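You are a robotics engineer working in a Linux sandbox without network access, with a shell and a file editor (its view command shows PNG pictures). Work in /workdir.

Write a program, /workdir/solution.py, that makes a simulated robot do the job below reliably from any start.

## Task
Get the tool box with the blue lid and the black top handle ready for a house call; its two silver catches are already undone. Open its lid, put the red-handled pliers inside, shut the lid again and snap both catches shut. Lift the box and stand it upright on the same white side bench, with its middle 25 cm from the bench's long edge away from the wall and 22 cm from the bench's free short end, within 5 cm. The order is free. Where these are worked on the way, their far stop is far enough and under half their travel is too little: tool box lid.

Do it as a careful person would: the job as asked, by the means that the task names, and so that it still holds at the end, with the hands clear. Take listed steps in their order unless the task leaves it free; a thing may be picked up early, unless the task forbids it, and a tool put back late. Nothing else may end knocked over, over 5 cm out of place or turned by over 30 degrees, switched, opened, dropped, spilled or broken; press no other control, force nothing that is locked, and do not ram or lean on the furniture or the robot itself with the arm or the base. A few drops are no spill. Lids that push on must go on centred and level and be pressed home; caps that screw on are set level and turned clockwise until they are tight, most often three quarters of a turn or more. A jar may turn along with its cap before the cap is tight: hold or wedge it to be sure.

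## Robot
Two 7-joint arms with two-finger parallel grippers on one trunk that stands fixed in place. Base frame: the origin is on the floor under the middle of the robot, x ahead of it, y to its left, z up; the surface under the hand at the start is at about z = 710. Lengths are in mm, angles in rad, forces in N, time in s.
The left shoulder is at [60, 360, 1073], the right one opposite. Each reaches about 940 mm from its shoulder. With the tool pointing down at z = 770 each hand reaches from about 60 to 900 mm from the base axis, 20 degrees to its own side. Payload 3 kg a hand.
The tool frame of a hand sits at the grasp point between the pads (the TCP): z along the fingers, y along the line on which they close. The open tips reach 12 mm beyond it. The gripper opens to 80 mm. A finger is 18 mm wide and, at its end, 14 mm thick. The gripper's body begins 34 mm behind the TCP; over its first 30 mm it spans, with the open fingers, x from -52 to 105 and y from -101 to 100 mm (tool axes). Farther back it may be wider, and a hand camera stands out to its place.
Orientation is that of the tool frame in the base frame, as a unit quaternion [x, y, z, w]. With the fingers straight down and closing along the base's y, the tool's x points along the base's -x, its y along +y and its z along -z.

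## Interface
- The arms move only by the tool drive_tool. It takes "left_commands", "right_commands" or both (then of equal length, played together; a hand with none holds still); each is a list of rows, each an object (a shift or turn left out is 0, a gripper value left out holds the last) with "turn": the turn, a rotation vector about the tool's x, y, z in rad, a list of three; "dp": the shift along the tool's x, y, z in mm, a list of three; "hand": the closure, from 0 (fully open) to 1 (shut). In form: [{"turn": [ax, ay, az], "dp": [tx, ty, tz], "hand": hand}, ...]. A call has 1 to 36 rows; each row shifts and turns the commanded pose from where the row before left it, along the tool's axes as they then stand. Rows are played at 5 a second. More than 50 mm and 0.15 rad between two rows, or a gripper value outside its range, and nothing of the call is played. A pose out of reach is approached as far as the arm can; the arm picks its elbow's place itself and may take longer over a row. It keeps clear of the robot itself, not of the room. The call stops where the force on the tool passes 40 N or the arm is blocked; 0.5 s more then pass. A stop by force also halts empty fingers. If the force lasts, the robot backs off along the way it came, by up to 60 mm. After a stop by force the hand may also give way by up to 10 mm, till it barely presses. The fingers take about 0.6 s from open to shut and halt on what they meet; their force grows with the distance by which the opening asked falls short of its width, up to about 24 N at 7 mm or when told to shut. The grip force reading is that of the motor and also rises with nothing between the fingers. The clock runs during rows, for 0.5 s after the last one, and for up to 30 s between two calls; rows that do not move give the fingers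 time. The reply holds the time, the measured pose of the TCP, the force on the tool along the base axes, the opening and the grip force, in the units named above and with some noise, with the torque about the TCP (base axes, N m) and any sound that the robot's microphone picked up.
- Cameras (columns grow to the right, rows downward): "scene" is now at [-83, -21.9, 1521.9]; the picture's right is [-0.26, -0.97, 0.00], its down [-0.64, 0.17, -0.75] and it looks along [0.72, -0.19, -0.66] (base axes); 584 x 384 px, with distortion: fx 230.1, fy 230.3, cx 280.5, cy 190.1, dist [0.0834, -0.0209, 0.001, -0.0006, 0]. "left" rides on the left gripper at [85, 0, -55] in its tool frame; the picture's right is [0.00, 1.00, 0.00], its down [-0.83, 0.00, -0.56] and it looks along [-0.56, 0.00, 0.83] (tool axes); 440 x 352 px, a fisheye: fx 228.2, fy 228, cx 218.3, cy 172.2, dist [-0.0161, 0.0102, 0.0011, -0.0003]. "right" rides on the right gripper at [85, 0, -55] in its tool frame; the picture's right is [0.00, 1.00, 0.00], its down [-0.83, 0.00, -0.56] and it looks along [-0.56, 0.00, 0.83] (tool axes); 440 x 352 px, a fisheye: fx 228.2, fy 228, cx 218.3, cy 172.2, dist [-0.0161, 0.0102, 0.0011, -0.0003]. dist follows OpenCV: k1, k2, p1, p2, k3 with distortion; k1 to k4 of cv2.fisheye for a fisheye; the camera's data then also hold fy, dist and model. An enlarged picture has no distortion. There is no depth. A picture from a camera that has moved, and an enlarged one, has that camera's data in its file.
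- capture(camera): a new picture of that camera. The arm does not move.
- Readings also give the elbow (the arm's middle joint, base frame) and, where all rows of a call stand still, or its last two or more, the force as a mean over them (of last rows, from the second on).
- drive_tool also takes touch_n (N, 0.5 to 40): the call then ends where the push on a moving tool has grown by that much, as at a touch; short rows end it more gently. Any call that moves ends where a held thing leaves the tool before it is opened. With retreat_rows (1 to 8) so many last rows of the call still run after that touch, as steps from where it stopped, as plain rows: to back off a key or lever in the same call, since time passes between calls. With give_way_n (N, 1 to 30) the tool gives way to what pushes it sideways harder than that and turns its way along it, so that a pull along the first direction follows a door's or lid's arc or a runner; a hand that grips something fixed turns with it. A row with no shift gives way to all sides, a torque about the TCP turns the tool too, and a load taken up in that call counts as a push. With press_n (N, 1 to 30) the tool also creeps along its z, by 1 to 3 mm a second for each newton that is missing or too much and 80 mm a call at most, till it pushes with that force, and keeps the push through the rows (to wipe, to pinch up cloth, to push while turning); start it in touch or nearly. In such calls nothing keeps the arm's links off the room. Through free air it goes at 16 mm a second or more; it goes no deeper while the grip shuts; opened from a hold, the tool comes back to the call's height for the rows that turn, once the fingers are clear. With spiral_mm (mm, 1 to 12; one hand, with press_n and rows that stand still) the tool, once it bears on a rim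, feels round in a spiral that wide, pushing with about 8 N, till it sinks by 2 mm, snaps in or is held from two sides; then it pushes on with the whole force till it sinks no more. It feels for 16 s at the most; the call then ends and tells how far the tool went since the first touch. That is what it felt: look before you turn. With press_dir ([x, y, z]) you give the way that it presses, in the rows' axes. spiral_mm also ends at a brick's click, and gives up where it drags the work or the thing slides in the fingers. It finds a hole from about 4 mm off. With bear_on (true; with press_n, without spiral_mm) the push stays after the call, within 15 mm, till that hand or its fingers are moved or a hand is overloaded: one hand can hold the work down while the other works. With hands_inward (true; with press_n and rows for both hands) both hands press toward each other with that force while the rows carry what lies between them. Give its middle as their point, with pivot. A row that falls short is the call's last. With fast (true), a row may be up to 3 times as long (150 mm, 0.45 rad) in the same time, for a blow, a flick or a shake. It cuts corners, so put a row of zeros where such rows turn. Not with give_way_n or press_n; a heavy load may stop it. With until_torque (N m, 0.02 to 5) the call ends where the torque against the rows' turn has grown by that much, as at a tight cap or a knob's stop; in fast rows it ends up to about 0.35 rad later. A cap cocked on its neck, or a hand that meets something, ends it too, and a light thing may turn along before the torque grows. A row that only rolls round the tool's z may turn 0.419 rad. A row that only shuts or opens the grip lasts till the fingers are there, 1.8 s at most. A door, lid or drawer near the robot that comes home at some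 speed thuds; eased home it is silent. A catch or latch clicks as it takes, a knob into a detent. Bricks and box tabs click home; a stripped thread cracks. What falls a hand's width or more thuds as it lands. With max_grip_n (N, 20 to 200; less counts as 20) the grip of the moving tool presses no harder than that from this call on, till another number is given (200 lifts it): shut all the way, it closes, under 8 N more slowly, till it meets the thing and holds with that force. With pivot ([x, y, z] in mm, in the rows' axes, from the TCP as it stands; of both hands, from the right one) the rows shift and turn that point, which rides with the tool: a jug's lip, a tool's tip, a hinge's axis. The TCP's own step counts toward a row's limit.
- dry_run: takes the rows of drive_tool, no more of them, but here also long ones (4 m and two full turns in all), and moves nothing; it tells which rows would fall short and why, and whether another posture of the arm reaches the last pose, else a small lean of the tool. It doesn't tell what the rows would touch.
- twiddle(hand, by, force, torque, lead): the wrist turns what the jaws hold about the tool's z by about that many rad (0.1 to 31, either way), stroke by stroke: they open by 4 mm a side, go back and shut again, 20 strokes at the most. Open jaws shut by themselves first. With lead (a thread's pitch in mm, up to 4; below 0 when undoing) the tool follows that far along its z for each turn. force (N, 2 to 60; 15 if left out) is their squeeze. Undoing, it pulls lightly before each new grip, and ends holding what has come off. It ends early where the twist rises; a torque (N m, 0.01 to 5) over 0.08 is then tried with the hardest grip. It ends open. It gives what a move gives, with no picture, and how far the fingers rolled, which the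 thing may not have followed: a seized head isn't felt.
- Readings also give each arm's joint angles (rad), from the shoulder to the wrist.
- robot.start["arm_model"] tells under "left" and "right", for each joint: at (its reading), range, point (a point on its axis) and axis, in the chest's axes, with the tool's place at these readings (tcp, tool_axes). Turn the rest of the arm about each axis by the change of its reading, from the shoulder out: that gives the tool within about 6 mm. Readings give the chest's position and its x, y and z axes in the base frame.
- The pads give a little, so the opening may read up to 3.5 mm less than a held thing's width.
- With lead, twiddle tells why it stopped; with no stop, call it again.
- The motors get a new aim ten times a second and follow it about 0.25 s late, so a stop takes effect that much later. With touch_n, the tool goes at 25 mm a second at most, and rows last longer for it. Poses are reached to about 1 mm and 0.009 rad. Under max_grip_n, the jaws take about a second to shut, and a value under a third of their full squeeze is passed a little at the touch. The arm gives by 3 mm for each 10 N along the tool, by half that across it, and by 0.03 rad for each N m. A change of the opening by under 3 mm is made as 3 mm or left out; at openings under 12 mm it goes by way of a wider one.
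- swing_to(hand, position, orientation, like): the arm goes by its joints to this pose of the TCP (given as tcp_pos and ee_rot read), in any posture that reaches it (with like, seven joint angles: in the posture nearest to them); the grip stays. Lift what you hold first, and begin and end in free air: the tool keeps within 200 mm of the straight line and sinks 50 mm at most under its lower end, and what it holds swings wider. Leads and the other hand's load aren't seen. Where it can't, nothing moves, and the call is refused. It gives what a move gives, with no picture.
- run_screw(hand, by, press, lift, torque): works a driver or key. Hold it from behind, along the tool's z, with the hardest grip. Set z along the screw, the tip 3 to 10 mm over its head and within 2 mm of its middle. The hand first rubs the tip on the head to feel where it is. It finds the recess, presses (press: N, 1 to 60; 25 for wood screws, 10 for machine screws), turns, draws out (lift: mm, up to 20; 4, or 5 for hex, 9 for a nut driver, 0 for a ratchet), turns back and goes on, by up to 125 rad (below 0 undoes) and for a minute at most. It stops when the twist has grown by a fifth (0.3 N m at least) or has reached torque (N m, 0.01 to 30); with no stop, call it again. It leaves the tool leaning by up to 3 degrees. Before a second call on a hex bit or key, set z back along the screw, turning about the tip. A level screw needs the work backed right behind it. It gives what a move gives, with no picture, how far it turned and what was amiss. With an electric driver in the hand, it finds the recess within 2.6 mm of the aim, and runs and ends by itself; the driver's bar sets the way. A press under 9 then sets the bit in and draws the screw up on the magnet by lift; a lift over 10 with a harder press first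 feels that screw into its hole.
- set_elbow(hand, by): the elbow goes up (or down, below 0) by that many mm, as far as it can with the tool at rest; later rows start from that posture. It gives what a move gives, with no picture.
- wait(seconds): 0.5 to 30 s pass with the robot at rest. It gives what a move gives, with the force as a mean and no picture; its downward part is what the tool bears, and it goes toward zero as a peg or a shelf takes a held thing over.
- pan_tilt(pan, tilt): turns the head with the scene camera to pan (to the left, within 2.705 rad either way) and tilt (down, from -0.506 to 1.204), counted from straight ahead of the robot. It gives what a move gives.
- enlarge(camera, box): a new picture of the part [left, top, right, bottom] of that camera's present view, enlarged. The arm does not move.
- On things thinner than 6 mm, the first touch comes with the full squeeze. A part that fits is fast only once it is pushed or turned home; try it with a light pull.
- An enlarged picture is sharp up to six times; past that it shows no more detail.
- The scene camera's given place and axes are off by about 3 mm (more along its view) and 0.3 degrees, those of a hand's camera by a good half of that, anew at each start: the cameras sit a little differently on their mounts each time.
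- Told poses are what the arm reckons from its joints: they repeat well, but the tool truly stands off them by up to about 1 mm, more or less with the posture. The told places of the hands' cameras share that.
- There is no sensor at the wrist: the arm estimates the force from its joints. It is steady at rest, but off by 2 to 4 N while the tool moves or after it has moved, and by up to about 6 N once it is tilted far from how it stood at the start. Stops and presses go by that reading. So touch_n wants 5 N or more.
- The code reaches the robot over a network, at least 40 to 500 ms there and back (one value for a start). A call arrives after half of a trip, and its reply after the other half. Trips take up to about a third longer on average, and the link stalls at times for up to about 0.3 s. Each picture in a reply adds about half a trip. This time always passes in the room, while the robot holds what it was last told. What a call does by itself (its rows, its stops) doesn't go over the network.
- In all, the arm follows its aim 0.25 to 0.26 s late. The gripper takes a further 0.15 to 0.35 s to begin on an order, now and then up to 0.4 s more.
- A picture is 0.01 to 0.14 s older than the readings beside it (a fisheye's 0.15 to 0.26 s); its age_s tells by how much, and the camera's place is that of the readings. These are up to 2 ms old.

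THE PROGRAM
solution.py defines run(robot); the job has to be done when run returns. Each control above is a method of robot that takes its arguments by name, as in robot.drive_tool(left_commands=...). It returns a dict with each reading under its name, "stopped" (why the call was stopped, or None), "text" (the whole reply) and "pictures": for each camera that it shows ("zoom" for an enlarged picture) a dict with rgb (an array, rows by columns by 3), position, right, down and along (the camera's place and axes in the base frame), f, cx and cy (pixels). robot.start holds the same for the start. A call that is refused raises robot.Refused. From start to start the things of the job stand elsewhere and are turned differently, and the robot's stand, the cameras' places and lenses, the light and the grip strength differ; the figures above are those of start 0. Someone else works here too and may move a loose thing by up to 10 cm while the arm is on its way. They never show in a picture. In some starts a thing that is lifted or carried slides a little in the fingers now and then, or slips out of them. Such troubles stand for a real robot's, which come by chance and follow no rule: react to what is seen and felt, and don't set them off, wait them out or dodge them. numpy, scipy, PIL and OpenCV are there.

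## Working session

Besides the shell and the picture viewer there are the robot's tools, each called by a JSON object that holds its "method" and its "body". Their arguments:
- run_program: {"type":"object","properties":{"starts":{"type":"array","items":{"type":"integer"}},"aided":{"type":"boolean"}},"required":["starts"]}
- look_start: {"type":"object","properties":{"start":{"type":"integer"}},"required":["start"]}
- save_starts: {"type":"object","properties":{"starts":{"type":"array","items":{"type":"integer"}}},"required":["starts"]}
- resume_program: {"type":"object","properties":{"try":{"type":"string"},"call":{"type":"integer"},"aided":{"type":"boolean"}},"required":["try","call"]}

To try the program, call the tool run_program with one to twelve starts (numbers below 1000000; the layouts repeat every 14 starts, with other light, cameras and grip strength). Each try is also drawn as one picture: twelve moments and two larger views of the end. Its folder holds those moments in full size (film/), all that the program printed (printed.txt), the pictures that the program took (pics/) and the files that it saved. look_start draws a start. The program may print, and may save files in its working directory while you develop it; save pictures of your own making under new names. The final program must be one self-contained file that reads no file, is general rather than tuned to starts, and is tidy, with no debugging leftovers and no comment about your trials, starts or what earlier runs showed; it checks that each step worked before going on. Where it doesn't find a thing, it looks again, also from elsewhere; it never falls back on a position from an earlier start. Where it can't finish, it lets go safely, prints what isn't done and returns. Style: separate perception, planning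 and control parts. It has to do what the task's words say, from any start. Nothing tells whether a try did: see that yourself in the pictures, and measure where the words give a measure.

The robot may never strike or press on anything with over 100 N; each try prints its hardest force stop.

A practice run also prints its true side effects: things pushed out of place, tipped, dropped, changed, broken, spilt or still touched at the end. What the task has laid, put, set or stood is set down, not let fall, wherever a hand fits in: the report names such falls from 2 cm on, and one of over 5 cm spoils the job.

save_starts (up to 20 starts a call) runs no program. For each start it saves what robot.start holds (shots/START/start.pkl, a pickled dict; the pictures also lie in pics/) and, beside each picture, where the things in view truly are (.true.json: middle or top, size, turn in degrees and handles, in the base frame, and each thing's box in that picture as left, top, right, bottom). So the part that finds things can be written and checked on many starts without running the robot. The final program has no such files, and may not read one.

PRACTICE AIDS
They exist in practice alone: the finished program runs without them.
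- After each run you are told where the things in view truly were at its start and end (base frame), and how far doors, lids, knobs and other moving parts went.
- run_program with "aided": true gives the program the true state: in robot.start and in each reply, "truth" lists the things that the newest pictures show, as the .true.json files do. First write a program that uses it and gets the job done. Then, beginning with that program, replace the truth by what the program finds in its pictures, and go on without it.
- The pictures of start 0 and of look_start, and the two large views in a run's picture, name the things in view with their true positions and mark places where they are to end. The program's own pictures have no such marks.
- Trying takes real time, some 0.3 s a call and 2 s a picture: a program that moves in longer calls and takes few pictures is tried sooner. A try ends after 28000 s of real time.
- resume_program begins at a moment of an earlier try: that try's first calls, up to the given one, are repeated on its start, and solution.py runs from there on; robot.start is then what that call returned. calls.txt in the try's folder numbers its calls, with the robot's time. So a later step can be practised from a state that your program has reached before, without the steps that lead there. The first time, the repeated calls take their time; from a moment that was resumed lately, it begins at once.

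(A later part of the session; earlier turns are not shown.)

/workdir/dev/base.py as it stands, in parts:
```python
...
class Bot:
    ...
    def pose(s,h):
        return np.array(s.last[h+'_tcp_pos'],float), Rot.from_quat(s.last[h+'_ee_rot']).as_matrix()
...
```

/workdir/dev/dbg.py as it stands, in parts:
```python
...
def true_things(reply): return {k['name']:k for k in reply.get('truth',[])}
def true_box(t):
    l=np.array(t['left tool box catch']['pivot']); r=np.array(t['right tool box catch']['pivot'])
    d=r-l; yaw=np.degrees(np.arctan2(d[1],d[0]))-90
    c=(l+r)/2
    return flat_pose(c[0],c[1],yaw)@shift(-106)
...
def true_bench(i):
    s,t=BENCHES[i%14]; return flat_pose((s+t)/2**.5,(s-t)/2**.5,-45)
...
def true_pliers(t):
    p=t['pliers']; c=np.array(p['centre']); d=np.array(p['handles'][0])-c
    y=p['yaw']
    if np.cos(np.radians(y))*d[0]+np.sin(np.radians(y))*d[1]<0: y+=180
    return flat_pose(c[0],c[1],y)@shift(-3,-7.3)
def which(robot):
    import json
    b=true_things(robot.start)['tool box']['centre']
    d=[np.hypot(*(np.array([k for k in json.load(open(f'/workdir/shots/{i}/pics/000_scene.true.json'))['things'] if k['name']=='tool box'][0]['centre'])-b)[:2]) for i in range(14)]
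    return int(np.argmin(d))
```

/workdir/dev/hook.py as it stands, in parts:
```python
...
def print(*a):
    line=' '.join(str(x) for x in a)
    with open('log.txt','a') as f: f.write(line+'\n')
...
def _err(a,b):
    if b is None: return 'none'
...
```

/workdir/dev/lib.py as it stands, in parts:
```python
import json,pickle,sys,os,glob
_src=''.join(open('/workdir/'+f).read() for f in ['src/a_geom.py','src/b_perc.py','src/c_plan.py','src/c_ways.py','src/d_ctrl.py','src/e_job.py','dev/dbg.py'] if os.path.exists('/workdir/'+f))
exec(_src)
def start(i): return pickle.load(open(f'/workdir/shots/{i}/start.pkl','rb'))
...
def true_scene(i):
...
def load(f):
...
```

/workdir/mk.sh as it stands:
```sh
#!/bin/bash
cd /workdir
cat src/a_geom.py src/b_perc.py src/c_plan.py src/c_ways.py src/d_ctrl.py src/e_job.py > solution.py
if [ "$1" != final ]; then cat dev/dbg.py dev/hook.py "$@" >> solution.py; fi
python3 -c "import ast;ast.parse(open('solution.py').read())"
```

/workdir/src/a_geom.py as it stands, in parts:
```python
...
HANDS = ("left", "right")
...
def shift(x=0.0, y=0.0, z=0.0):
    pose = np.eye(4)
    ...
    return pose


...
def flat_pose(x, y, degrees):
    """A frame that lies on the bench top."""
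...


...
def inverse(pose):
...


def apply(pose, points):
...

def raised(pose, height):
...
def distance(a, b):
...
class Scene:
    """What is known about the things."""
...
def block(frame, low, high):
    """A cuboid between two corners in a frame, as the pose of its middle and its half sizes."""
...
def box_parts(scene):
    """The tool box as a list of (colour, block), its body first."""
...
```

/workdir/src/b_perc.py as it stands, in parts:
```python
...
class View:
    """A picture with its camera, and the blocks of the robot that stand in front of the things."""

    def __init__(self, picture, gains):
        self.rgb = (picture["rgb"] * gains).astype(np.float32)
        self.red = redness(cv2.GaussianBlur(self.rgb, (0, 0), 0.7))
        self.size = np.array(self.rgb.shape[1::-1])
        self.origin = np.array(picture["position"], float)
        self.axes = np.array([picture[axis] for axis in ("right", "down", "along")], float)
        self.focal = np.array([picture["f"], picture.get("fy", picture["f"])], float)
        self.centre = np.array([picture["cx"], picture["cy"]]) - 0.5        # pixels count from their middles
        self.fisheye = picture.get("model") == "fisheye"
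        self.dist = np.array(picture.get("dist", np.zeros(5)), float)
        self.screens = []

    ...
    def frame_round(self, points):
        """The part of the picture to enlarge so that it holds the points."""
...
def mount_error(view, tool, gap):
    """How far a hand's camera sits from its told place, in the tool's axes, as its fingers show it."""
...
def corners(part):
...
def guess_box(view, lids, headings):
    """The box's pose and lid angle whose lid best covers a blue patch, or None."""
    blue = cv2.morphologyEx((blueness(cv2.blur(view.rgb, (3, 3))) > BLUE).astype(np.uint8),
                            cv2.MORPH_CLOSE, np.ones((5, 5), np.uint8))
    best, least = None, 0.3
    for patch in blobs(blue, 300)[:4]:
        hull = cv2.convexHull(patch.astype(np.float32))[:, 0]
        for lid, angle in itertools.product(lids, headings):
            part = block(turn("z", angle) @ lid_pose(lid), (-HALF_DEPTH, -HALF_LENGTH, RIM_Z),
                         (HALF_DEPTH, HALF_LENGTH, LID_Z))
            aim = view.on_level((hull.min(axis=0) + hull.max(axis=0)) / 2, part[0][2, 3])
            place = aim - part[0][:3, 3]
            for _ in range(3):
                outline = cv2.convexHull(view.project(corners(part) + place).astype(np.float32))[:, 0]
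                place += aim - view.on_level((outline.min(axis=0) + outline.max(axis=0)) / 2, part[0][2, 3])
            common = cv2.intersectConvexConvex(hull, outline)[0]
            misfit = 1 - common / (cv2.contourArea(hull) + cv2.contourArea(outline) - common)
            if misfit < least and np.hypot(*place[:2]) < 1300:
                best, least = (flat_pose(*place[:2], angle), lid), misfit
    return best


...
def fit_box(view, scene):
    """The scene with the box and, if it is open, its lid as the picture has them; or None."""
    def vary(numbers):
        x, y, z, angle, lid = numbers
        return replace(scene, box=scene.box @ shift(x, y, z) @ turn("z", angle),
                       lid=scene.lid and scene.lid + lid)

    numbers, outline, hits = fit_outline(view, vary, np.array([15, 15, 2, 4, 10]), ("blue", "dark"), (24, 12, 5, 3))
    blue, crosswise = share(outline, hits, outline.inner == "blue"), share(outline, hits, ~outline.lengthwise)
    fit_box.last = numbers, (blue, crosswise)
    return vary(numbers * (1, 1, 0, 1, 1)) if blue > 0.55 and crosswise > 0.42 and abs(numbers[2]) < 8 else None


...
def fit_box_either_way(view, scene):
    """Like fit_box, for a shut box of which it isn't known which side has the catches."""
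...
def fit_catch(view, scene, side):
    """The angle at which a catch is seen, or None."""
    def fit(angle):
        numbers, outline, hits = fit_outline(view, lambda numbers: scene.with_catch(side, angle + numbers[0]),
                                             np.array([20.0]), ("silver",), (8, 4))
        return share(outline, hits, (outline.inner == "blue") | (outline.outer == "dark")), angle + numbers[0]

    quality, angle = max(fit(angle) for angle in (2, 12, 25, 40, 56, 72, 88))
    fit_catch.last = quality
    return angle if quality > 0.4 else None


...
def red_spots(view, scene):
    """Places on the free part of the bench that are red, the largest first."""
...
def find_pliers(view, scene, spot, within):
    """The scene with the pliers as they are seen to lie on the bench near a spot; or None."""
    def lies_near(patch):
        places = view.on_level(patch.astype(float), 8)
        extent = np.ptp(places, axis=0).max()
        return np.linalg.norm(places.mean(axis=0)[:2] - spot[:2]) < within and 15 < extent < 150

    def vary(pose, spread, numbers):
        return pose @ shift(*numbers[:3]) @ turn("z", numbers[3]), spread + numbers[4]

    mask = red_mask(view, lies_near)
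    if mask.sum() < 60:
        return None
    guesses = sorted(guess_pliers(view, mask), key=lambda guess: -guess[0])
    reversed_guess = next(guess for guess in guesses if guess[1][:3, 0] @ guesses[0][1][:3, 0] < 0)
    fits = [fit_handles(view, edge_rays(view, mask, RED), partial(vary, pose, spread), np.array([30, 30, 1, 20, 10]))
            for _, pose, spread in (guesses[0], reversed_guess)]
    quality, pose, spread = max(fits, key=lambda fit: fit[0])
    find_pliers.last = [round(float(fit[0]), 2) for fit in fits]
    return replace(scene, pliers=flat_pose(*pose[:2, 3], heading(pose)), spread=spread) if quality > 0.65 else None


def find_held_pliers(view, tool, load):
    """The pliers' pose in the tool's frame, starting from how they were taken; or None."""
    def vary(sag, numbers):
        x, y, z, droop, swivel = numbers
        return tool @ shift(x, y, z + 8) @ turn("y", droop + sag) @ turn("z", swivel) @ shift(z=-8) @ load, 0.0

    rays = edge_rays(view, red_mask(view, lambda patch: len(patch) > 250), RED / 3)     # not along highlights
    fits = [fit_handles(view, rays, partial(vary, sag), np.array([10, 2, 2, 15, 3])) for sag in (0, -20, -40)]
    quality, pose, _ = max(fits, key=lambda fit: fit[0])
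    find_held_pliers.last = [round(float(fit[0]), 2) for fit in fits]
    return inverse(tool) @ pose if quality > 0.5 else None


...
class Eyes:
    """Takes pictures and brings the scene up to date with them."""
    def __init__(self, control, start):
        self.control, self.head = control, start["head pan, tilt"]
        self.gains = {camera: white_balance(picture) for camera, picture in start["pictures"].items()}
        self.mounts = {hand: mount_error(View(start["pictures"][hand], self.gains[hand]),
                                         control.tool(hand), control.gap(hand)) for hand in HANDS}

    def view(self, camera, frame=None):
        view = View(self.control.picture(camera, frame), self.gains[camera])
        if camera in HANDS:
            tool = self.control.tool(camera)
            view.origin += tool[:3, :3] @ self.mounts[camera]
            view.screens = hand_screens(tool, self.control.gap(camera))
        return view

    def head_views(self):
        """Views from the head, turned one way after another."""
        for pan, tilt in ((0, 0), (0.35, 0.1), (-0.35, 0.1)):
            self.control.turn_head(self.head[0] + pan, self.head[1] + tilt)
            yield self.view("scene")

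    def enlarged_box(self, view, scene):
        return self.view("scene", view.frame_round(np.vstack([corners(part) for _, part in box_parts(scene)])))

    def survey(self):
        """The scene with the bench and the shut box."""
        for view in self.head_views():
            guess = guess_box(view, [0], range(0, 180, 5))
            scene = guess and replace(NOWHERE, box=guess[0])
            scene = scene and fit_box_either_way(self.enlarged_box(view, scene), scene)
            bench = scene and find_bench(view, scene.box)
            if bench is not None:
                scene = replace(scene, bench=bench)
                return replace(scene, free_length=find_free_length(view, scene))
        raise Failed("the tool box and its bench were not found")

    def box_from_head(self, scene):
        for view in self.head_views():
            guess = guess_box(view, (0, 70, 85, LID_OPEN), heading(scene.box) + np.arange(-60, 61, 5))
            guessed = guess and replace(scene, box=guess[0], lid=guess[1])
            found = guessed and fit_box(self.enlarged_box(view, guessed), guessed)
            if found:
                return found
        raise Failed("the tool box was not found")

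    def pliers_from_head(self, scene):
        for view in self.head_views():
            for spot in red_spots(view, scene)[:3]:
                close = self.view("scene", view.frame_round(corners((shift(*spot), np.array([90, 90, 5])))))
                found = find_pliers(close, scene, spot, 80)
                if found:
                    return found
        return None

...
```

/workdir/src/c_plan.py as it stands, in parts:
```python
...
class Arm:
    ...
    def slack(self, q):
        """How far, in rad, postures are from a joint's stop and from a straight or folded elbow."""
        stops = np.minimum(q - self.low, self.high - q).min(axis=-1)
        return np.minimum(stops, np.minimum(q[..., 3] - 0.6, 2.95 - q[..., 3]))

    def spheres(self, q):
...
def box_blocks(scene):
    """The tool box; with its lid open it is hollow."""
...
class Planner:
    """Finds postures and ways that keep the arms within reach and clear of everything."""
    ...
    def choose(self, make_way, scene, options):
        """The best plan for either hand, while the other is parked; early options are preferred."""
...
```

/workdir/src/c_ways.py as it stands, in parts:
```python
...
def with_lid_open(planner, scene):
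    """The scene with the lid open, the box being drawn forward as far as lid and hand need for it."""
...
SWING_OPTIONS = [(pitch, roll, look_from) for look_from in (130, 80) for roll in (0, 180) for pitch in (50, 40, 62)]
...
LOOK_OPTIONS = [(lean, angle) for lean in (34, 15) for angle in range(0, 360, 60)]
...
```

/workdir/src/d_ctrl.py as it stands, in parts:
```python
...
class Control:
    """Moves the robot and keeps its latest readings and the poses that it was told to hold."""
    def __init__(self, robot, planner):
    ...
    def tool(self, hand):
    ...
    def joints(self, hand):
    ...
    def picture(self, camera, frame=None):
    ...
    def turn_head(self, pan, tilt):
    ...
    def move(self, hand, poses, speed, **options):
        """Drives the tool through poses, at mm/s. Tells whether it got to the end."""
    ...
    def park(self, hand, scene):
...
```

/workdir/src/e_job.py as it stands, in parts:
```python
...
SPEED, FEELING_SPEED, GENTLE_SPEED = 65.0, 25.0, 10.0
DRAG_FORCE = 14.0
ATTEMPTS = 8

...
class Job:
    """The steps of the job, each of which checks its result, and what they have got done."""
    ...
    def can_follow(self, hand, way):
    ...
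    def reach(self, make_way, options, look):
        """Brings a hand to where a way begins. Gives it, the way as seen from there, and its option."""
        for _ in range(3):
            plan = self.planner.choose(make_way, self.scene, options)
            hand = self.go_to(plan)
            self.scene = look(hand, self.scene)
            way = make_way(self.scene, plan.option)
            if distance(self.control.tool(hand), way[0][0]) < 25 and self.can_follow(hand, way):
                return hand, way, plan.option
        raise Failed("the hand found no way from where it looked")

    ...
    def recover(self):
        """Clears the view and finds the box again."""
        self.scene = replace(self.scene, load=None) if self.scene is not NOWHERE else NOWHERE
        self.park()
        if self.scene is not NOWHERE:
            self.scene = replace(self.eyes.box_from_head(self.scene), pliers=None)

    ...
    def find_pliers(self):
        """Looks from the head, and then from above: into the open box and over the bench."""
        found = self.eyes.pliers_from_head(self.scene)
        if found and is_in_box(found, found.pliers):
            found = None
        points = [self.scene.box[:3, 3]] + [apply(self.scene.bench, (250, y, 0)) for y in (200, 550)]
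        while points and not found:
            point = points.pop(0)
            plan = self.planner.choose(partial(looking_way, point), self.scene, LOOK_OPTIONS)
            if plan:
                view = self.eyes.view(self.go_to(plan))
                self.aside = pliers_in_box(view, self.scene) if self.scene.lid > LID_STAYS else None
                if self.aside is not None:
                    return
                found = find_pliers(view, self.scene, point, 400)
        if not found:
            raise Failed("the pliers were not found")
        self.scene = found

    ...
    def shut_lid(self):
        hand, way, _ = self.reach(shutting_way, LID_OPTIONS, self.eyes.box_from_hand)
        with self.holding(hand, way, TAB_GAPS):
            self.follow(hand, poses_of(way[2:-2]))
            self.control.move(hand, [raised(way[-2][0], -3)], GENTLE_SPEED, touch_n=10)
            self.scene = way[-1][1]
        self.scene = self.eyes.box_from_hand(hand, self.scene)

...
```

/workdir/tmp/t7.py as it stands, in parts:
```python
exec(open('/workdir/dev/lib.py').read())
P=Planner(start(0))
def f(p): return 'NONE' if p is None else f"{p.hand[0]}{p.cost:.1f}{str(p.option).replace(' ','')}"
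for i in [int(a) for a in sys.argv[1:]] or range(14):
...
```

```bash
cd /workdir && sed -n '11,200p' runs/036_start12/log.txt | cut -c1-220 | grep -v "catch\| box \[" ; echo; grep -A8 -B4 "left the tool" runs/036_start115/log.txt | cut -c1-200; echo; grep -A22 "click" runs/036_start119/log.txt | head -48| cut -c1-160; grep -h "held\|in box" runs/036_start{8,114,115,116,117,118,119}/log.txt | cut -c1-170
```

```text
[67] plan left 1.7 [0, 0, 'none']
 #9 left pliers [0.92, 0.51] 3.1,1.3,0.3deg at [279.4 357.5] 143 spread -0
  gap 53.2 gf 38.2
  [91] drive_tool ['stopped in row 8 (left hand): the held thing left the tool; the commanded pose is now the measured one'] {'l': 0.0, 'r': 80.0}
Could not put the pliers in: stopped in row 8 (left hand): the held thing left the tool; the commanded pose is now the measured one
 #13 scene pliers [0.95, 0.52] 6.9,3.2,-0.6deg at [252.8 341.3] 133 spread 0
[107] plan left 1.7 [0, 0, 'none']
 #14 left pliers [0.92, 0.51] 3.5,0.1,1.5deg at [257.4 341. ] 135 spread 0
  gap 53.2 gf 37.9
  [134] drive_tool ['heard: thud', 'stopped in row 23 (left hand): the held thing left the tool; the commanded pose is now the measured one'] {'l': 22.0, 'r': 80.0}
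Could not put the pliers in: stopped in row 23 (left hand): the held thing left the tool; the commanded pose is now the measured one
 #18 scene pliers [0.95, 0.5] 7.0,1.2,-0.8deg at [313.9 321.9] 166 spread 0
[151] plan left 1.7 [0, 0, 'none']
 #19 left pliers [0.92, 0.49] 3.7,0.7,0.3deg at [317.2 321.7] 167 spread -0
  gap 53.2 gf 38.2
  [176] drive_tool ['stopped in row 17 (left hand): the held thing left the tool; the commanded pose is now the measured one'] {'l': 0.0, 'r': 80.0}
Could not put the pliers in: stopped in row 17 (left hand): the held thing left the tool; the commanded pose is now the measured one
 #23 scene pliers [0.95, 0.38] 5.6,23.4,2.8deg at [266.5 334.5] 118 spread 8
[193] plan left 1.7 [0, 0, 'none']
 #24 left pliers [0.91, 0.37] 3.7,19.5,4.6deg at [270.9 334.4] 120 spread 8
  gap 53.6 gf 37.8
 #25 held [0.82, 0.82, 0.82] (array([-1.5, -1. ,  0.4]), array([0. , 1.6, 1. ])) true tilt 179
 #26 held [0.77, 0.77, 0.77] (array([-3.3, -1. ,  1.2]), array([0. , 2.8, 2. ])) true tilt 179
 #27 in box 0.86 {'name': 'pliers', 'centre': [773.0, 64.0, 722.0], 'size': [173.0, 40.0, 16.0], 'yaw': -28.0, 'tilt': 179, 'foot_top_z': [712.0, 731.0], 'handles': [[733.0, 77.0, 721.0]]}
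[251] plan left 3.3 [(45, 45), 0, 150]
[259] plan left 2.5 [(45, 45), 0, 150]
  gap 69.6 gf 38.0
[289] plan left 0.5 [50, 0, 130]
  gap 36.0 gf 37.9
[307] plan left 0.5 [33, 0, -90]
  [318] drive_tool ['heard: click'] {'l': 54.4, 'r': 80.0}
  gap 54.4 gf 36.7
[322] plan left 0.4 [62, 0, 130]
  gap 36.0 gf 37.7
[343] plan right 0.4 [33, 0, 90]
  [362] drive_tool ['heard: click'] {'l': 79.6, 'r': 54.8}
  gap 54.8 gf 37.1
[366] plan left 0.7 [True, 0, 90]
  gap 18.0 gf 38.1
  [391] drive_tool ['stopped in row 14 (left hand): the held thing left the tool; the commanded pose is now the measured one'] {'l': 0.0, 'r': 79.6}
Could not carry the box to its place: stopped in row 14 (left hand): the held thing left the tool; the commanded pose is now the measured one
[404] plan left 0.3 [True, 0, 90]
  gap 18.0 gf 38.3
The tool box is packed, latched and in its place.

  gap 53.3 gf 32.1
[258] plan right 0.2 [True, 0, -90]
 #19 right box [0.99, 1.0] dz -0.3 lid 0.0 prior 2.3,-0.2,0.3deg fit 1.5,0.1,0.1deg true lid -0.0
  gap 17.8 gf 33.0
  [275] drive_tool ['stopped in row 16 (right hand): the held thing left the tool; the commanded pose is now the measured one'] {'l': 79.5, 'r': 0.0}
Could not carry the box to its place: stopped in row 16 (right hand): the held thing left the tool; the commanded pose is now the measured one
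 #21 scene box [0.99, 0.98] dz -2.0 lid 0.0 prior 3.3,6.8,1.2deg fit 2.5,4.4,0.0deg true lid -0.0
[286] plan left 0.3 [True, 0, 90]
 #22 left box [1.0, 0.98] dz -0.0 lid 0.0 prior 2.5,4.4,0.0deg fit 0.4,1.4,0.3deg true lid -0.0
  gap 17.8 gf 33.1
 #24 scene box [0.98, 0.98] dz -2.0 lid 0.0 prior 6.6,7.5,-0.0deg fit 2.8,4.7,-0.1deg true lid -0.0
The tool box is packed, latched and in its place.

  [211] drive_tool ['heard: click'] {'l': 54.5, 'r': 79.9}
  gap 54.5 gf 28.4
[214] plan left 0.5 [62, 0, 130]
 #17 left box [0.91, 0.86] dz -0.7 lid 0.0 prior -0.9,-1.0,0.2deg fit 0.5,-1.1,0.4deg true lid -0.0
 #17 catch 1 91.2 q 0.95 true 90.0
[219] plan left 0.5 [62, 0, 130]
 #18 left box [0.94, 0.89] dz -1.0 lid 0.0 prior 0.5,-1.1,0.4deg fit 0.8,-1.5,0.3deg true lid -0.0
 #18 catch 1 91.8 q 0.99 true 90.0
[223] plan left 0.5 [62, 0, 130]
 #19 left box [0.94, 0.87] dz -0.8 lid 0.0 prior 0.8,-1.5,0.3deg fit 0.7,-1.3,0.3deg true lid -0.0
 #19 catch 1 91.6 q 0.99 true 90.0
Could not snap the right catch: the hand found no way from where it looked
 #21 scene box [1.0, 1.0] dz 4.7 lid 0.0 prior -16.1,7.0,0.3deg fit -10.5,6.8,-0.4deg true lid -0.0
[235] plan left 0.5 [62, 0, 130]
 #22 left box [0.93, 0.83] dz -1.1 lid 0.0 prior -10.5,6.8,-0.4deg fit 0.4,-1.4,0.4deg true lid -0.0
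 #22 catch 1 91.8 q 0.98 true 90.0
[242] plan left 0.5 [62, 0, 130]
 #23 left box [0.9, 0.86] dz -1.1 lid 0.0 prior 0.4,-1.4,0.4deg fit 0.9,-1.5,0.2deg true lid -0.0
 #23 catch 1 92.0 q 0.99 true 90.0
[246] plan left 0.5 [62, 0, 130]
 #24 left box [0.95, 0.9] dz -0.8 lid 0.0 prior 0.9,-1.5,0.2deg fit 0.7,-1.4,0.4deg true lid -0.0
 #24 catch 1 92.7 q 0.99 true 90.0
Could not snap the right catch: the hand found no way from where it looked
--
  [371] drive_tool ['heard: click'] {'l': 79.7, 'r': 54.7}
  gap 54.7 gf 28.3
[374] plan left 0.3 [True, 0, 90]
 #45 left box [0.99, 1.0] dz -0.8 lid 0.0 prior -0.4,0.6,-0.0deg fit 1.7,0.0,0.2deg true lid -0.0
  gap 18.0 gf 29.6
 #47 scene box [0.98, 0.98] dz 4.1 lid 0.0 prior -13.2,5.4,0.1deg fit -9.5,6.4,-0.6deg true lid -0.0
The tool box is packed, latched and in its place.
 #12 held [0.91, 0.91, 0.91] (array([  6.8,   0.5, -13.9]), array([ -0.2, -31.3,   0.6])) true tilt 24
 #13 held [0.84, 0.84, 0.84] (array([  2.5,   0.6, -10.7]), array([ -0. , -20.1,   0.1])) true tilt 25
 #14 in box -34.71974522292994 {'name': 'pliers', 'centre': [795.0, 157.0, 722.0], 'size': [173.0, 40.0, 16.0], 'yaw': 44.0, 'tilt': 1, 'foot_top_z': [712.0, 731.0], 'han
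 #8 held [0.86, 0.86, 0.56] (array([ 0.2,  0.6, -0.7]), array([-0. ,  1.4, -0.5])) true tilt 0
 #9 held [0.84, 0.84, 0.84] (array([-0.2,  0.4,  2.3]), array([-0. ,  3.2, -0.8])) true tilt 0
 #10 in box -0.3100303951367781 {'name': 'pliers', 'centre': [694.0, 114.0, 722.0], 'size': [173.0, 40.0, 16.0], 'yaw': -136.0, 'tilt': 1, 'foot_top_z': [712.0, 731.0], '
 #10 held [0.76, 0.49, 0.46] (array([-3.4, -0.1,  7. ]), array([-0. ,  8.6, -0. ])) true tilt 0
 #11 held [0.77, 0.77, 0.77] (array([-2.5,  0.5,  0.6]), array([0. , 1.1, 0.3])) true tilt 0
 #12 in box 0.6959247648902821 {'name': 'pliers', 'centre': [732.0, -25.0, 722.0], 'size': [173.0, 40.0, 16.0], 'yaw': -44.0, 'tilt': 1, 'foot_top_z': [712.0, 731.0], 'ha
  [275] drive_tool ['stopped in row 16 (right hand): the held thing left the tool; the commanded pose is now the measured one'] {'l': 79.5, 'r': 0.0}
Could not carry the box to its place: stopped in row 16 (right hand): the held thing left the tool; the commanded pose is now the measured one
 #8 held [0.81, 0.81, 0.81] (array([0.6, 0.5, 1.2]), array([-0. ,  2.2, -0.2])) true tilt 0
 #9 held [0.79, 0.79, 0.73] (array([-0.3,  0.1,  0.4]), array([-0. , -4.2,  0.1])) true tilt 0
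 #10 in box 0.9932432432432432 {'name': 'pliers', 'centre': [747.0, 50.0, 722.0], 'size': [173.0, 40.0, 16.0], 'yaw': 32.0, 'tilt': 1, 'foot_top_z': [712.0, 731.0], 'hand
 #8 held [0.86, 0.86, 0.86] (array([-0.6,  0.4, -0.9]), array([0. , 0.7, 0.1])) true tilt 0
 #9 held [0.86, 0.86, 0.86] (array([-0.9,  0.1, -1.3]), array([-0. , -0.1,  0.1])) true tilt 2
 #10 in box -1.5523809523809524 {'name': 'pliers', 'centre': [698.0, 227.0, 722.0], 'size': [173.0, 40.0, 16.0], 'yaw': 148.0, 'tilt': 1, 'foot_top_z': [712.0, 731.0], 'h
 #10 held [0.74, 0.42, 0.41] (array([-0.6, -0.8,  4.5]), array([0. , 4.2, 0.2])) true tilt 1
 #11 held [0.75, 0.75, 0.75] (array([-0.3,  0.8,  0.9]), array([-0. ,  2.4, -1.1])) true tilt 0
 #12 in box -0.5828025477707006 {'name': 'pliers', 'centre': [743.0, -15.0, 722.0], 'size': [173.0, 40.0, 16.0], 'yaw': -45.0, 'tilt': 1, 'foot_top_z': [712.0, 731.0], 'h
 #10 held [0.82, 0.82, 0.46] (array([0.1, 0.5, 0.3]), array([-0. ,  2. , -0.8])) true tilt 0
 #11 held [0.78, 0.78, 0.69] (array([-0.8,  1.2,  1.5]), array([-0. ,  2.2, -0.7])) true tilt 0
 #12 in box 35.45454545454545 {'name': 'pliers', 'centre': [721.0, 13.0, 722.0], 'size': [173.0, 40.0, 16.0], 'yaw': -38.0, 'tilt': 1, 'foot_top_z': [712.0, 731.0], 'hand
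```

```bash
cd /workdir && grep -n "" runs/036_start119/calls.txt | sed -n 95,112p | cut -c1-330; ls runs/036_start119 runs/036_start119/pics | head -80 | tr '\n' ' '
```

```text
95:95 206.6 s drive_tool
96:96 209.3 s drive_tool
97:97 210.9 s drive_tool
98:98 212.6 s drive_tool
99:99 214.5 s drive_tool
100:100 216.5 s swing_to
101:101 218.2 s swing_to
102:102 219.4 s wait
103:103 219.6 s capture
104:104 222.0 s swing_to
105:105 223.1 s wait
106:106 223.3 s capture
107:107 225.6 s swing_to
108:108 226.8 s wait
109:109 226.9 s capture
110:110 230.7 s swing_to
111:111 232.6 s swing_to
112:112 233.8 s pan_tilt
runs/036_start119: 02_box.pkl 04_pliers.pkl 05_pliers.pkl 06_pliers.pkl 07_box.pkl 08_box.pkl 09_pliers.pkl 10_held.pkl 11_held.pkl 12_inbox.pkl 13_box.pkl 14_box.pkl 15_box.pkl 15_catch.pkl 16_box.pkl 16_catch.pkl 17_box.pkl 17_catch.pkl 18_box.pkl 18_catch.pkl 19_box.pkl 19_catch.pkl 21_box.pkl 22_box.pkl 22_catch.pkl 23_box.pkl 23_catch.pkl 24_box.pkl 24_catch.pkl 26_box.pkl 27_box.pkl 27_catch.pkl 28_box.pkl 28_catch.pkl 29_box.pkl 29_catch.pkl 31_box.pkl 32_box.pkl 32_catch.pkl 33_box.pkl 33_catch.pkl 34_box.pkl 34_catch.pkl 36_box.pkl 37_box.pkl 37_catch.pkl 38_box.pkl 38_catch.pkl 39_box.pkl 39_catch.pkl 41_box.pkl 42_box.pkl 42_catch.pkl 43_box.pkl 43_catch.pkl 44_box.pkl 44_catch.pkl 45_box.pkl 47_box.pkl calls.txt film film.png log.txt pics printed.txt solution.py  runs/036_start119/pics: 000_left.json 000_left.png 000_right.json 000_right.png 000_scene.json 000_scene.png 008_scene.json 008_scene.png 009_zoom.json 009_zoom.png 012_scene.json 
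```

```bash
cd /workdir && cat > dev/x31.py <<'E'
def run(robot):
    P=Planner(pickle.load(open('/workdir/shots/7/start.pkl','rb'))); c=Control(robot,P)
    d,args,t=pickle.load(open('/workdir/runs/036_start119/18_catch.pkl','rb')); sc=Scene(**args[0])
    pl=P.choose(partial(swing_way,1),sc,SWING_OPTIONS)
    np.set_printoptions(precision=2)
    builtins.print(pl.hand,pl.option,pl.cost); builtins.print(pl.postures); builtins.print(c.joints('left'),c.joints('right'),P.parked)
    pickle.dump((c.joints('left'),c.joints('right'),c.tool('left')),open('q.pkl','wb'))
E
./mk.sh dev/x31.py
```

```text
(no output)
```

{"method": "resume_program", "body": {"try": "036_start119", "call": 106}}

```text
start 119: the program ran to its end; ended at 223 s after 0 calls; force stops 0; side effects: none; picture: runs/037_start119/film.png
truly, at the start (base frame, mm): tool box lid middle [744.0, 55.0, 874.0], turned to -0.0 degrees (shut 0.0, open 105.0); pliers middle [446.0, 12.0, 718.0], turned -141.0 degrees; tool box middle [743.0, 55.0, 771.0], turned -128.0 degrees; left tool box catch middle [713.0, 222.0, 796.0], turned to 90.0 degrees (shut 0.0, open 90.0); right tool box catch middle [574.0, 46.0, 796.0], turned to 90.0 degrees (shut 0.0, open 90.0)
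truly, at the end (base frame, mm): tool box lid middle [748.0, 47.0, 874.0], turned to -0.0 degrees (shut 0.0, open 105.0); tool box middle [748.0, 47.0, 771.0], turned -128.0 degrees; left tool box catch middle [732.0, 201.0, 828.0], turned to 0.0 degrees (shut 0.0, open 90.0); right tool box catch middle [579.0, 37.0, 796.0], turned to 90.0 degrees (shut 0.0, open 90.0); white side bench top [636.0, 0.0, 710.0], turned -135.0 degrees
truly, parts that move: tool box lid turns from 0 (shut) to 105 (open) degrees: -0 at the start, -0 to 105 on the way, -0 at the end; left tool box catch turns from 0 (shut) to 90 (open) degrees: 90 at the start, -0 to 90 on the way, 0 at the end; right tool box catch turns from 0 (shut) to 90 (open) degrees: 90 at the start, 90 to 90 on the way, 90 at the end
left (62, 0, 130) 0.4887041829167895
[[ 0.82  0.14 -0.14  2.51  0.96  0.01 -0.93]
 [ 0.71  0.26 -0.01  2.4   1.21 -0.02 -1.17]
 [ 0.61  0.38  0.11  2.29  1.4  -0.06 -1.37]
 [ 0.52  0.5   0.2   2.16  1.6  -0.11 -1.6 ]
 [ 0.53  0.61  0.19  2.03  1.81 -0.11 -1.83]
 [ 0.49  0.59  0.23  2.04  1.76 -0.13 -1.79]
 [ 0.41  0.58  0.32  2.08  1.62 -0.17 -1.68]
 [ 0.45  0.55  0.28  2.13  1.43 -0.14 -1.46]
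 [ 0.54  0.52  0.18  2.16  1.35 -0.1  -1.35]
 [ 0.6   0.51  0.12  2.16  1.29 -0.07 -1.28]
 [ 0.65  0.5   0.06  2.17  1.24 -0.05 -1.21]
 [ 0.69  0.5   0.01  2.16  1.19 -0.03 -1.16]
 [ 0.72  0.5  -0.03  2.16  1.16 -0.01 -1.11]
 [ 0.75  0.51 -0.07  2.14  1.12  0.01 -1.07]
 [ 0.8   0.44 -0.12  2.2   1.08  0.03 -1.02]
 [ 0.86  0.36 -0.19  2.27  1.01  0.05 -0.96]
 [ 0.93  0.29 -0.27  2.33  0.93  0.07 -0.87]]
[ 0.77  0.14 -0.09  2.52  0.92  0.   -0.9 ] [-0.37 -0.87  0.03  2.48  0.02  1.54 -0.35] {'left': array([-0.37, -0.88,  0.03,  2.48,  0.02,  1.54, -0.35]), 'right': array([-0.33, -0.87,  0.01,  2.48,  0.  ,  1.54, -0.33])}
```

```bash
cd /workdir && grep -B4 -A3 thud runs/036_start8/log.txt | cut -c1-200; grep -n " 1[6-9][0-9]\.[0-9] s" runs/036_start8/calls.txt | tr '\n' ';'; grep -c "stopped in row" runs/036_start*/log.txt; grep -h -B1 -A2 "gap 69\|gap 70" runs/036_start11[4-8]/log.txt | cut -c1-140 | grep -v " box \["
```

```text
 #14 in box -34.71974522292994 {'name': 'pliers', 'centre': [795.0, 157.0, 722.0], 'size': [173.0, 40.0, 16.0], 'yaw': 44.0, 'tilt': 1, 'foot_top_z': [712.0, 731.0], 'handles': [[761.0, 134.0, 721.0]]
[161] plan left 1.0 [(25, 30), 180, 150]
 #15 left box [1.0, 1.0] dz -2.3 lid 104.7 prior -0.8,0.1,0.2deg fit -0.9,-0.7,0.2deg true lid 105.0
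  gap 69.9 gf 26.4
  [184] drive_tool ['heard: thud'] {'l': 69.9, 'r': 80.0}
 #16 left box [0.99, 0.98] dz -0.5 lid 0.0 prior 1.9,-0.6,0.2deg fit -0.2,-1.5,0.5deg true lid -0.0
[190] plan right 0.5 [50, 0, 130]
 #17 right box [1.0, 0.99] dz -0.0 lid 0.0 prior -0.2,-1.5,0.5deg fit -0.9,-1.0,0.6deg true lid -0.0
78:78 161.0 s wait;79:79 161.1 s capture;80:80 163.4 s swing_to;81:81 164.8 s swing_to;82:82 166.0 s wait;83:83 166.1 s capture;84:84 169.0 s drive_tool;85:85 171.4 s drive_tool;86:86 173.1 s drive_tool;87:87 180.9 s drive_tool;88:88 182.1 s drive_tool;89:89 184.5 s drive_tool;90:90 186.5 s drive_tool;91:91 188.3 s drive_tool;92:92 189.5 s wait;93:93 189.6 s capture;94:94 192.1 s swing_to;95:95 194.0 s swing_to;96:96 196.4 s swing_to;97:97 198.0 s swing_to;runs/036_start114/log.txt:1
runs/036_start115/log.txt:3
runs/036_start116/log.txt:0
runs/036_start117/log.txt:1
runs/036_start118/log.txt:0
runs/036_start119/log.txt:0
runs/036_start12/log.txt:8
runs/036_start8/log.txt:1
  gap 69.9 gf 45.3
[38] plan left 1.5 [0, 180, 'none']
--
  gap 69.9 gf 44.4
[127] plan right 0.3 [62, 0, 130]
--
  gap 69.9 gf 33.6
[77] plan left 1.7 [0, 0, 'none']
--
  gap 69.6 gf 32.8
[174] plan left 0.4 [50, 0, 130]
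--
  gap 69.8 gf 30.7
[42] plan left 1.7 [0, 0, 'none']
--
  gap 69.8 gf 31.2
[128] plan right 0.4 [62, 0, 130]
--
  [24] drive_tool ['stopped in row 10 (left hand): the force on the tool changed by as much as was asked; the commanded pose now l'] {'l': 8
  gap 69.9 gf 36.2
[41] plan left 2.6 [0, 180, 'early']
--
  gap 69.9 gf 36.1
[131] plan left 0.5 [50, 0, 130]
--
  gap 70.0 gf 42.9
[69] plan left 1.9 [0, 0, 'none']
--
  gap 69.8 gf 42.9
[170] plan left 0.4 [50, 0, 130]
```

```bash
cd /workdir && python3 - <<'E'
import re
def sub(path,*pairs):
    s=open(path).read()
    for a,b in pairs:
        assert s.count(a)==1,(path,a,s.count(a))
        s=s.replace(a,b)
    open(path,'w').write(s)

sub('src/c_plan.py',('''        """How far, in rad, postures are from a joint's stop and from a straight or folded elbow."""
        stops = np.minimum(q - self.low, self.high - q).min(axis=-1)
        return np.minimum(stops, np.minimum(q[..., 3] - 0.6, 2.95 - q[..., 3]))
''','''        """How far, in rad, postures are from a joint's stop, a straight or folded elbow and a singular wrist."""
        stops = np.minimum(q - self.low, self.high - q).min(axis=-1)
        elbow, wrist = q[..., 3], q[..., 5]
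        return np.min([stops, elbow - 0.6, 2.95 - elbow, np.abs(wrist) + 0.2], axis=0)
'''))

sub('src/e_job.py',('''        for _ in range(3):
            plan = self.planner.choose(make_way, self.scene, options)
''','''        for _ in range(4):
            plan = self.planner.choose(make_way, self.scene, options)
'''),('''            if distance(self.control.tool(hand), way[0][0]) < 25 and self.can_follow(hand, way):
                return hand, way, plan.option
''','''            if distance(self.control.tool(hand), way[0][0]) < 25:
                if self.can_follow(hand, way):
                    return hand, way, plan.option
                options = [option for option in options if option is not plan.option]
'''),("ATTEMPTS = 8","ATTEMPTS = 12"),
("self.control.move(hand, [raised(way[-2][0], -3)], GENTLE_SPEED, touch_n=10)","self.control.move(hand, [raised(way[-2][0], -3)], GENTLE_SPEED / 2, touch_n=10)"),
("self.eyes.box_from_head(","self.eyes.box_from_afar("),("self.eyes.pliers_from_head(","self.eyes.pliers_from_afar("))

s=open('src/b_perc.py').read()
s=re.sub(r"\n    \w+\.last = .*","",s)
open('src/b_perc.py','w').write(s)
sub('src/b_perc.py',('''    def __init__(self, picture, gains):
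''','''    def __init__(self, camera, picture, gains):
        self.camera = camera
'''),('''mount_error(View(start["pictures"][hand], self.gains[hand]),''','''mount_error(View(hand, start["pictures"][hand], self.gains[hand]),'''),
('''View(self.control.picture(camera, frame), self.gains[camera])''','''View(camera, self.control.picture(camera, frame), self.gains[camera])'''),
('''    def head_views(self):
        """Views from the head, turned one way after another."""
        for pan, tilt in ((0, 0), (0.35, 0.1), (-0.35, 0.1)):
            self.control.turn_head(self.head[0] + pan, self.head[1] + tilt)
            yield self.view("scene")

    def enlarged_box(self, view, scene):
        return self.view("scene", view.frame_round(np.vstack([corners(part) for _, part in box_parts(scene)])))
''','''    def wide_views(self):
        """Views from the head, turned one way after another, and then from the hands."""
        for pan, tilt in ((0, 0), (0.35, 0.1), (-0.35, 0.1)):
            self.control.turn_head(self.head[0] + pan, self.head[1] + tilt)
            yield self.view("scene")
        for hand in HANDS:
            yield self.view(hand)

    def enlarged(self, view, blocks):
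        return self.view(view.camera, view.frame_round(np.vstack([corners(part) for part in blocks])))
'''),
('''        for view in self.head_views():
            guess = guess_box(view, [0]''','''        for view in self.wide_views():
            guess = guess_box(view, [0]'''),
('''fit_box_either_way(self.enlarged_box(view, scene), scene)''','''fit_box_either_way(self.enlarged(view, box_blocks(scene)), scene)'''),
('''    def box_from_head(self, scene):
        for view in self.head_views():''','''    def box_from_afar(self, scene):
        for view in self.wide_views():'''),
('''fit_box(self.enlarged_box(view, guessed), guessed)''','''fit_box(self.enlarged(view, box_blocks(guessed)), guessed)'''),
('''    def pliers_from_head(self, scene):
        for view in self.head_views():
            for spot in red_spots(view, scene)[:3]:
                close = self.view("scene", view.frame_round(corners((shift(*spot), np.array([90, 90, 5])))))
''','''    def pliers_from_afar(self, scene):
        for view in self.wide_views():
            for spot in red_spots(view, scene)[:3]:
                close = self.enlarged(view, [block(shift(*spot), (-90, -90, -5), (90, 90, 5))])
'''))
E
cat > mk.sh <<'E'
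#!/bin/bash
cd /workdir
cat src/a_geom.py src/b_perc.py src/c_plan.py src/c_ways.py src/d_ctrl.py src/e_job.py > solution.py
if [ "$1" != final ]; then
python3 - <<'P'
s=open('solution.py').read()
for a,b in (("    return vary(numbers * (1, 1, 0, 1, 1))","    fit_box.last = numbers, (blue, crosswise)\n"),
            ("    return angle if quality >","    fit_catch.last = quality\n"),
            ("    return replace(scene, pliers=flat_pose(*pose[:2, 3]","    find_pliers.last = [round(float(fit[0]), 2) for fit in fits]\n"),
            ("    return inverse(tool) @ pose if","    find_held_pliers.last = [round(float(fit[0]), 2) for fit in fits]\n")):
    assert s.count(a)==1,a
    s=s.replace(a,b+a)
open('solution.py','w').write(s)
P
cat dev/dbg.py dev/hook.py "$@" >> solution.py; fi
python3 -c "import ast;ast.parse(open('solution.py').read())"
E
cat > dev/x32.py <<'E'
def run(robot):
    job=Job(robot); job.park(); B=true_box(true_things(robot.start)); i=which(robot)
    for h in HANDS:
        def wv(self): yield self.view(h)
        Eyes.wide_views=wv
        try:
            sc=job.eyes.survey(); print('Could survey',h,_err(B,sc.box),_err(true_bench(i),sc.bench),sc.free_length)
        except Failed as f: print('Could not',h,f)
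        sc=Scene(true_bench(i),504,B)
        try: print('Could box',h,_err(B,job.eyes.box_from_afar(sc).box))
        except Failed as f: print('Could not',h,f)
        r=job.eyes.pliers_from_afar(sc); print('Could pliers',h,_err(true_pliers(true_things(robot.start)),r and r.pliers))
E
./mk.sh dev/x32.py
cat > tmp/t10.py <<'E'
exec(open('/workdir/dev/lib.py').read())
P=Planner(start(0))
def f(p): return 'NONE' if p is None else f"{p.hand[0]}{p.cost:.1f}{str(p.option).replace(' ','')}"
for i in range(14):
    s=true_scene(i); o=with_lid_open(P,s)
    print(i,[f(P.choose(partial(looking_way,p),o,LOOK_OPTIONS)) for p in [o.box[:3,3]]+[apply(o.bench,(250,y,0)) for y in (200,550)]],flush=True)
E
export OMP_NUM_THREADS=1 OPENBLAS_NUM_THREADS=1; (timeout 550 python3 tmp/t7.py > tmp/a.txt 2>&1 &  timeout 550 python3 tmp/t10.py > tmp/b.txt 2>&1; wait); cat tmp/a.txt tmp/b.txt
```

```text
0 pull 0  open l1.0((45,45),0,150) l0.3((45,65),0,150) | stow NONE shift r0.3 [290. 100.] -0 (0, 24.0, 180) -> r2.3(0,180,'early') pl [329.3 149.9] 14s
      ['l0.5(50,0,130)', 'r0.7(40,180,80)'] ['l0.4(33,0,-90)', 'r0.6(33,0,-90)'] l0.2(True,0,90)
1 pull 110 r0.7(12,-20,90) open l1.0((25,30),180,150) l0.8((25,30),180,150) | stow l1.6(-35,180,'none')  pl [ 77.1 322.2] 9s
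      ['l0.4(40,180,130)', 'r0.4(50,0,130)'] ['l0.4(33,0,90)', 'r0.3(33,0,90)'] l0.3(True,12,90)
2 pull 0  open l0.7((55,80),180,150) l0.5((45,65),180,150) | stow l1.5(0,180,'none')  pl [174.9  67.7] 8s
      ['l0.4(40,180,130)', 'r0.6(50,0,130)'] ['l0.4(33,0,90)', 'r0.4(33,0,90)'] l0.1(True,0,90)
3 pull 70 l0.8(12,20,-90) open r0.8((45,45),180,150) r0.7((25,30),180,150) | stow l1.7(0,0,'none')  pl [ 72.3 109.1] 9s
      ['l0.4(50,0,130)', 'r0.4(40,180,130)'] ['l0.4(33,0,-90)', 'r0.4(33,0,90)'] r0.2(True,0,-90)
4 pull 0  open l0.5((45,45),180,150) l0.6((45,45),180,150) | stow l1.7(0,0,'none')  pl [149.4 284.2] 8s
      ['r0.5(62,0,130)', 'r0.5(62,0,130)'] ['l0.4(33,0,90)', 'l0.4(33,0,90)'] l0.2(True,0,90)
5 pull 0  open l1.0((55,80),0,90) l0.2((45,65),0,150) | stow r3.5(70,0,'early')  pl [363.2 197.5] 7s
      ['l0.5(50,0,130)', 'r1.4(50,180,80)'] ['l0.4(33,0,-90)', 'r0.9(33,-35,90)'] l0.2(True,0,90)
6 pull 20 l0.8(12,20,-90) open r0.8((45,45),180,150) r0.7((25,30),180,150) | stow l1.9(0,0,'none')  pl [161.2  68.2] 10s
      ['l0.4(50,0,130)', 'r0.4(40,180,130)'] ['l0.4(33,0,-90)', 'r0.5(33,0,90)'] r0.4(True,0,-90)
7 pull 0  open l0.8((45,45),0,150) l0.8((45,45),0,150) | stow NONE shift r0.5 [110. 100.] -45 (0, 0, 180) -> l1.8(35,180,'none') pl [ 63.8 170.1] 11s
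      ['l0.5(50,0,130)', 'r0.4(40,180,130)'] ['l0.4(33,0,-90)', 'r0.5(33,0,90)'] l0.3(True,0,90)
8 pull 40 r0.7(12,-20,90) open l0.9((25,30),180,150) l1.0((25,30),180,150) | stow NONE shift l0.3 [110. 260.] 0 (0, 38, 180) -> l1.6(-35,180,'none') pl [ 77.2 396.9] 11s
      ['r0.5(62,0,130)', 'r0.4(50,0,130)'] ['l0.3(33,0,90)', 'r0.4(33,0,90)'] l0.3(True,12,90)
9 pull 0  open l0.5((45,45),0,150) l0.3((45,45),0,150) | stow r1.8(70,180,'none')  pl [228.   99.9] 8s
      ['l0.5(50,0,130)', 'l0.5(62,0,130)'] ['l0.3(33,0,-90)', 'l0.4(33,0,-90)'] l0.3(True,0,90)
10 pull 10 r0.7(12,-20,90) open l1.1((25,30),180,150) l1.2((25,30),180,150) | stow l1.7(-35,0,'none')  pl [ 66.1 148.9] 12s
      ['r0.5(62,0,130)', 'r0.4(50,0,130)'] ['l0.3(33,0,90)', 'r0.4(33,0,90)'] l0.3(True,12,90)
11 pull 90 l0.8(12,0,90) open l1.0((25,30),180,150) l1.2((25,30),180,150) | stow NONE shift l0.2 [200. 260.] -0 (0, 24.0, 180) -> l1.7(-35,0,'none') pl [198.6 415.5] 15s
      ['r0.5(62,0,130)', 'r0.4(50,0,130)'] ['l0.3(33,0,90)', 'r0.4(33,0,90)'] l0.3(True,12,90)
12 pull 70 l0.8(12,20,-90) open l1.4((45,45),0,150) l1.6((45,45),0,150) | stow l1.7(0,0,'none')  pl [ 75.5 111.1] 12s
      ['l0.5(50,0,130)', 'r0.4(40,180,130)'] ['l0.4(33,0,-90)', 'r0.4(33,0,90)'] l0.4(True,0,90)
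13 pull 0  open l0.7((45,45),180,150) l0.7((45,45),180,150) | stow l1.7(0,180,'none')  pl [227.4 119.4] 11s
      ['r0.5(62,0,130)', 'r0.4(50,0,130)'] ['l0.4(33,0,90)', 'r0.3(33,0,90)'] l0.2(True,0,90)
0 ['r0.3(34,0)', 'l0.3(34,0)', 'l0.4(34,0)']
1 ['r0.4(34,0)', 'r0.2(34,180)', 'r0.3(34,0)']
2 ['l0.4(34,0)', 'l0.3(34,0)', 'l0.4(34,0)']
3 ['r0.3(34,0)', 'l0.3(34,0)', 'l0.4(34,0)']
4 ['l0.3(34,0)', 'l0.3(34,0)', 'l0.4(34,0)']
5 ['l0.4(34,0)', 'l0.3(34,0)', 'l0.3(34,0)']
6 ['r0.4(34,0)', 'l0.3(34,0)', 'l0.4(34,0)']
7 ['l0.3(34,0)', 'l0.3(34,0)', 'l0.4(34,0)']
8 ['l0.4(34,0)', 'l0.3(34,0)', 'l0.4(34,0)']
9 ['l0.3(34,0)', 'l0.3(34,0)', 'l0.4(34,0)']
10 ['l0.4(34,0)', 'l0.3(34,0)', 'l0.4(34,0)']
11 ['l0.4(34,0)', 'l0.3(34,0)', 'l0.4(34,0)']
12 ['l0.3(34,0)', 'l0.3(34,0)', 'l0.4(34,0)']
13 ['l0.3(34,0)', 'l0.4(34,0)', 'l0.4(34,0)']
```

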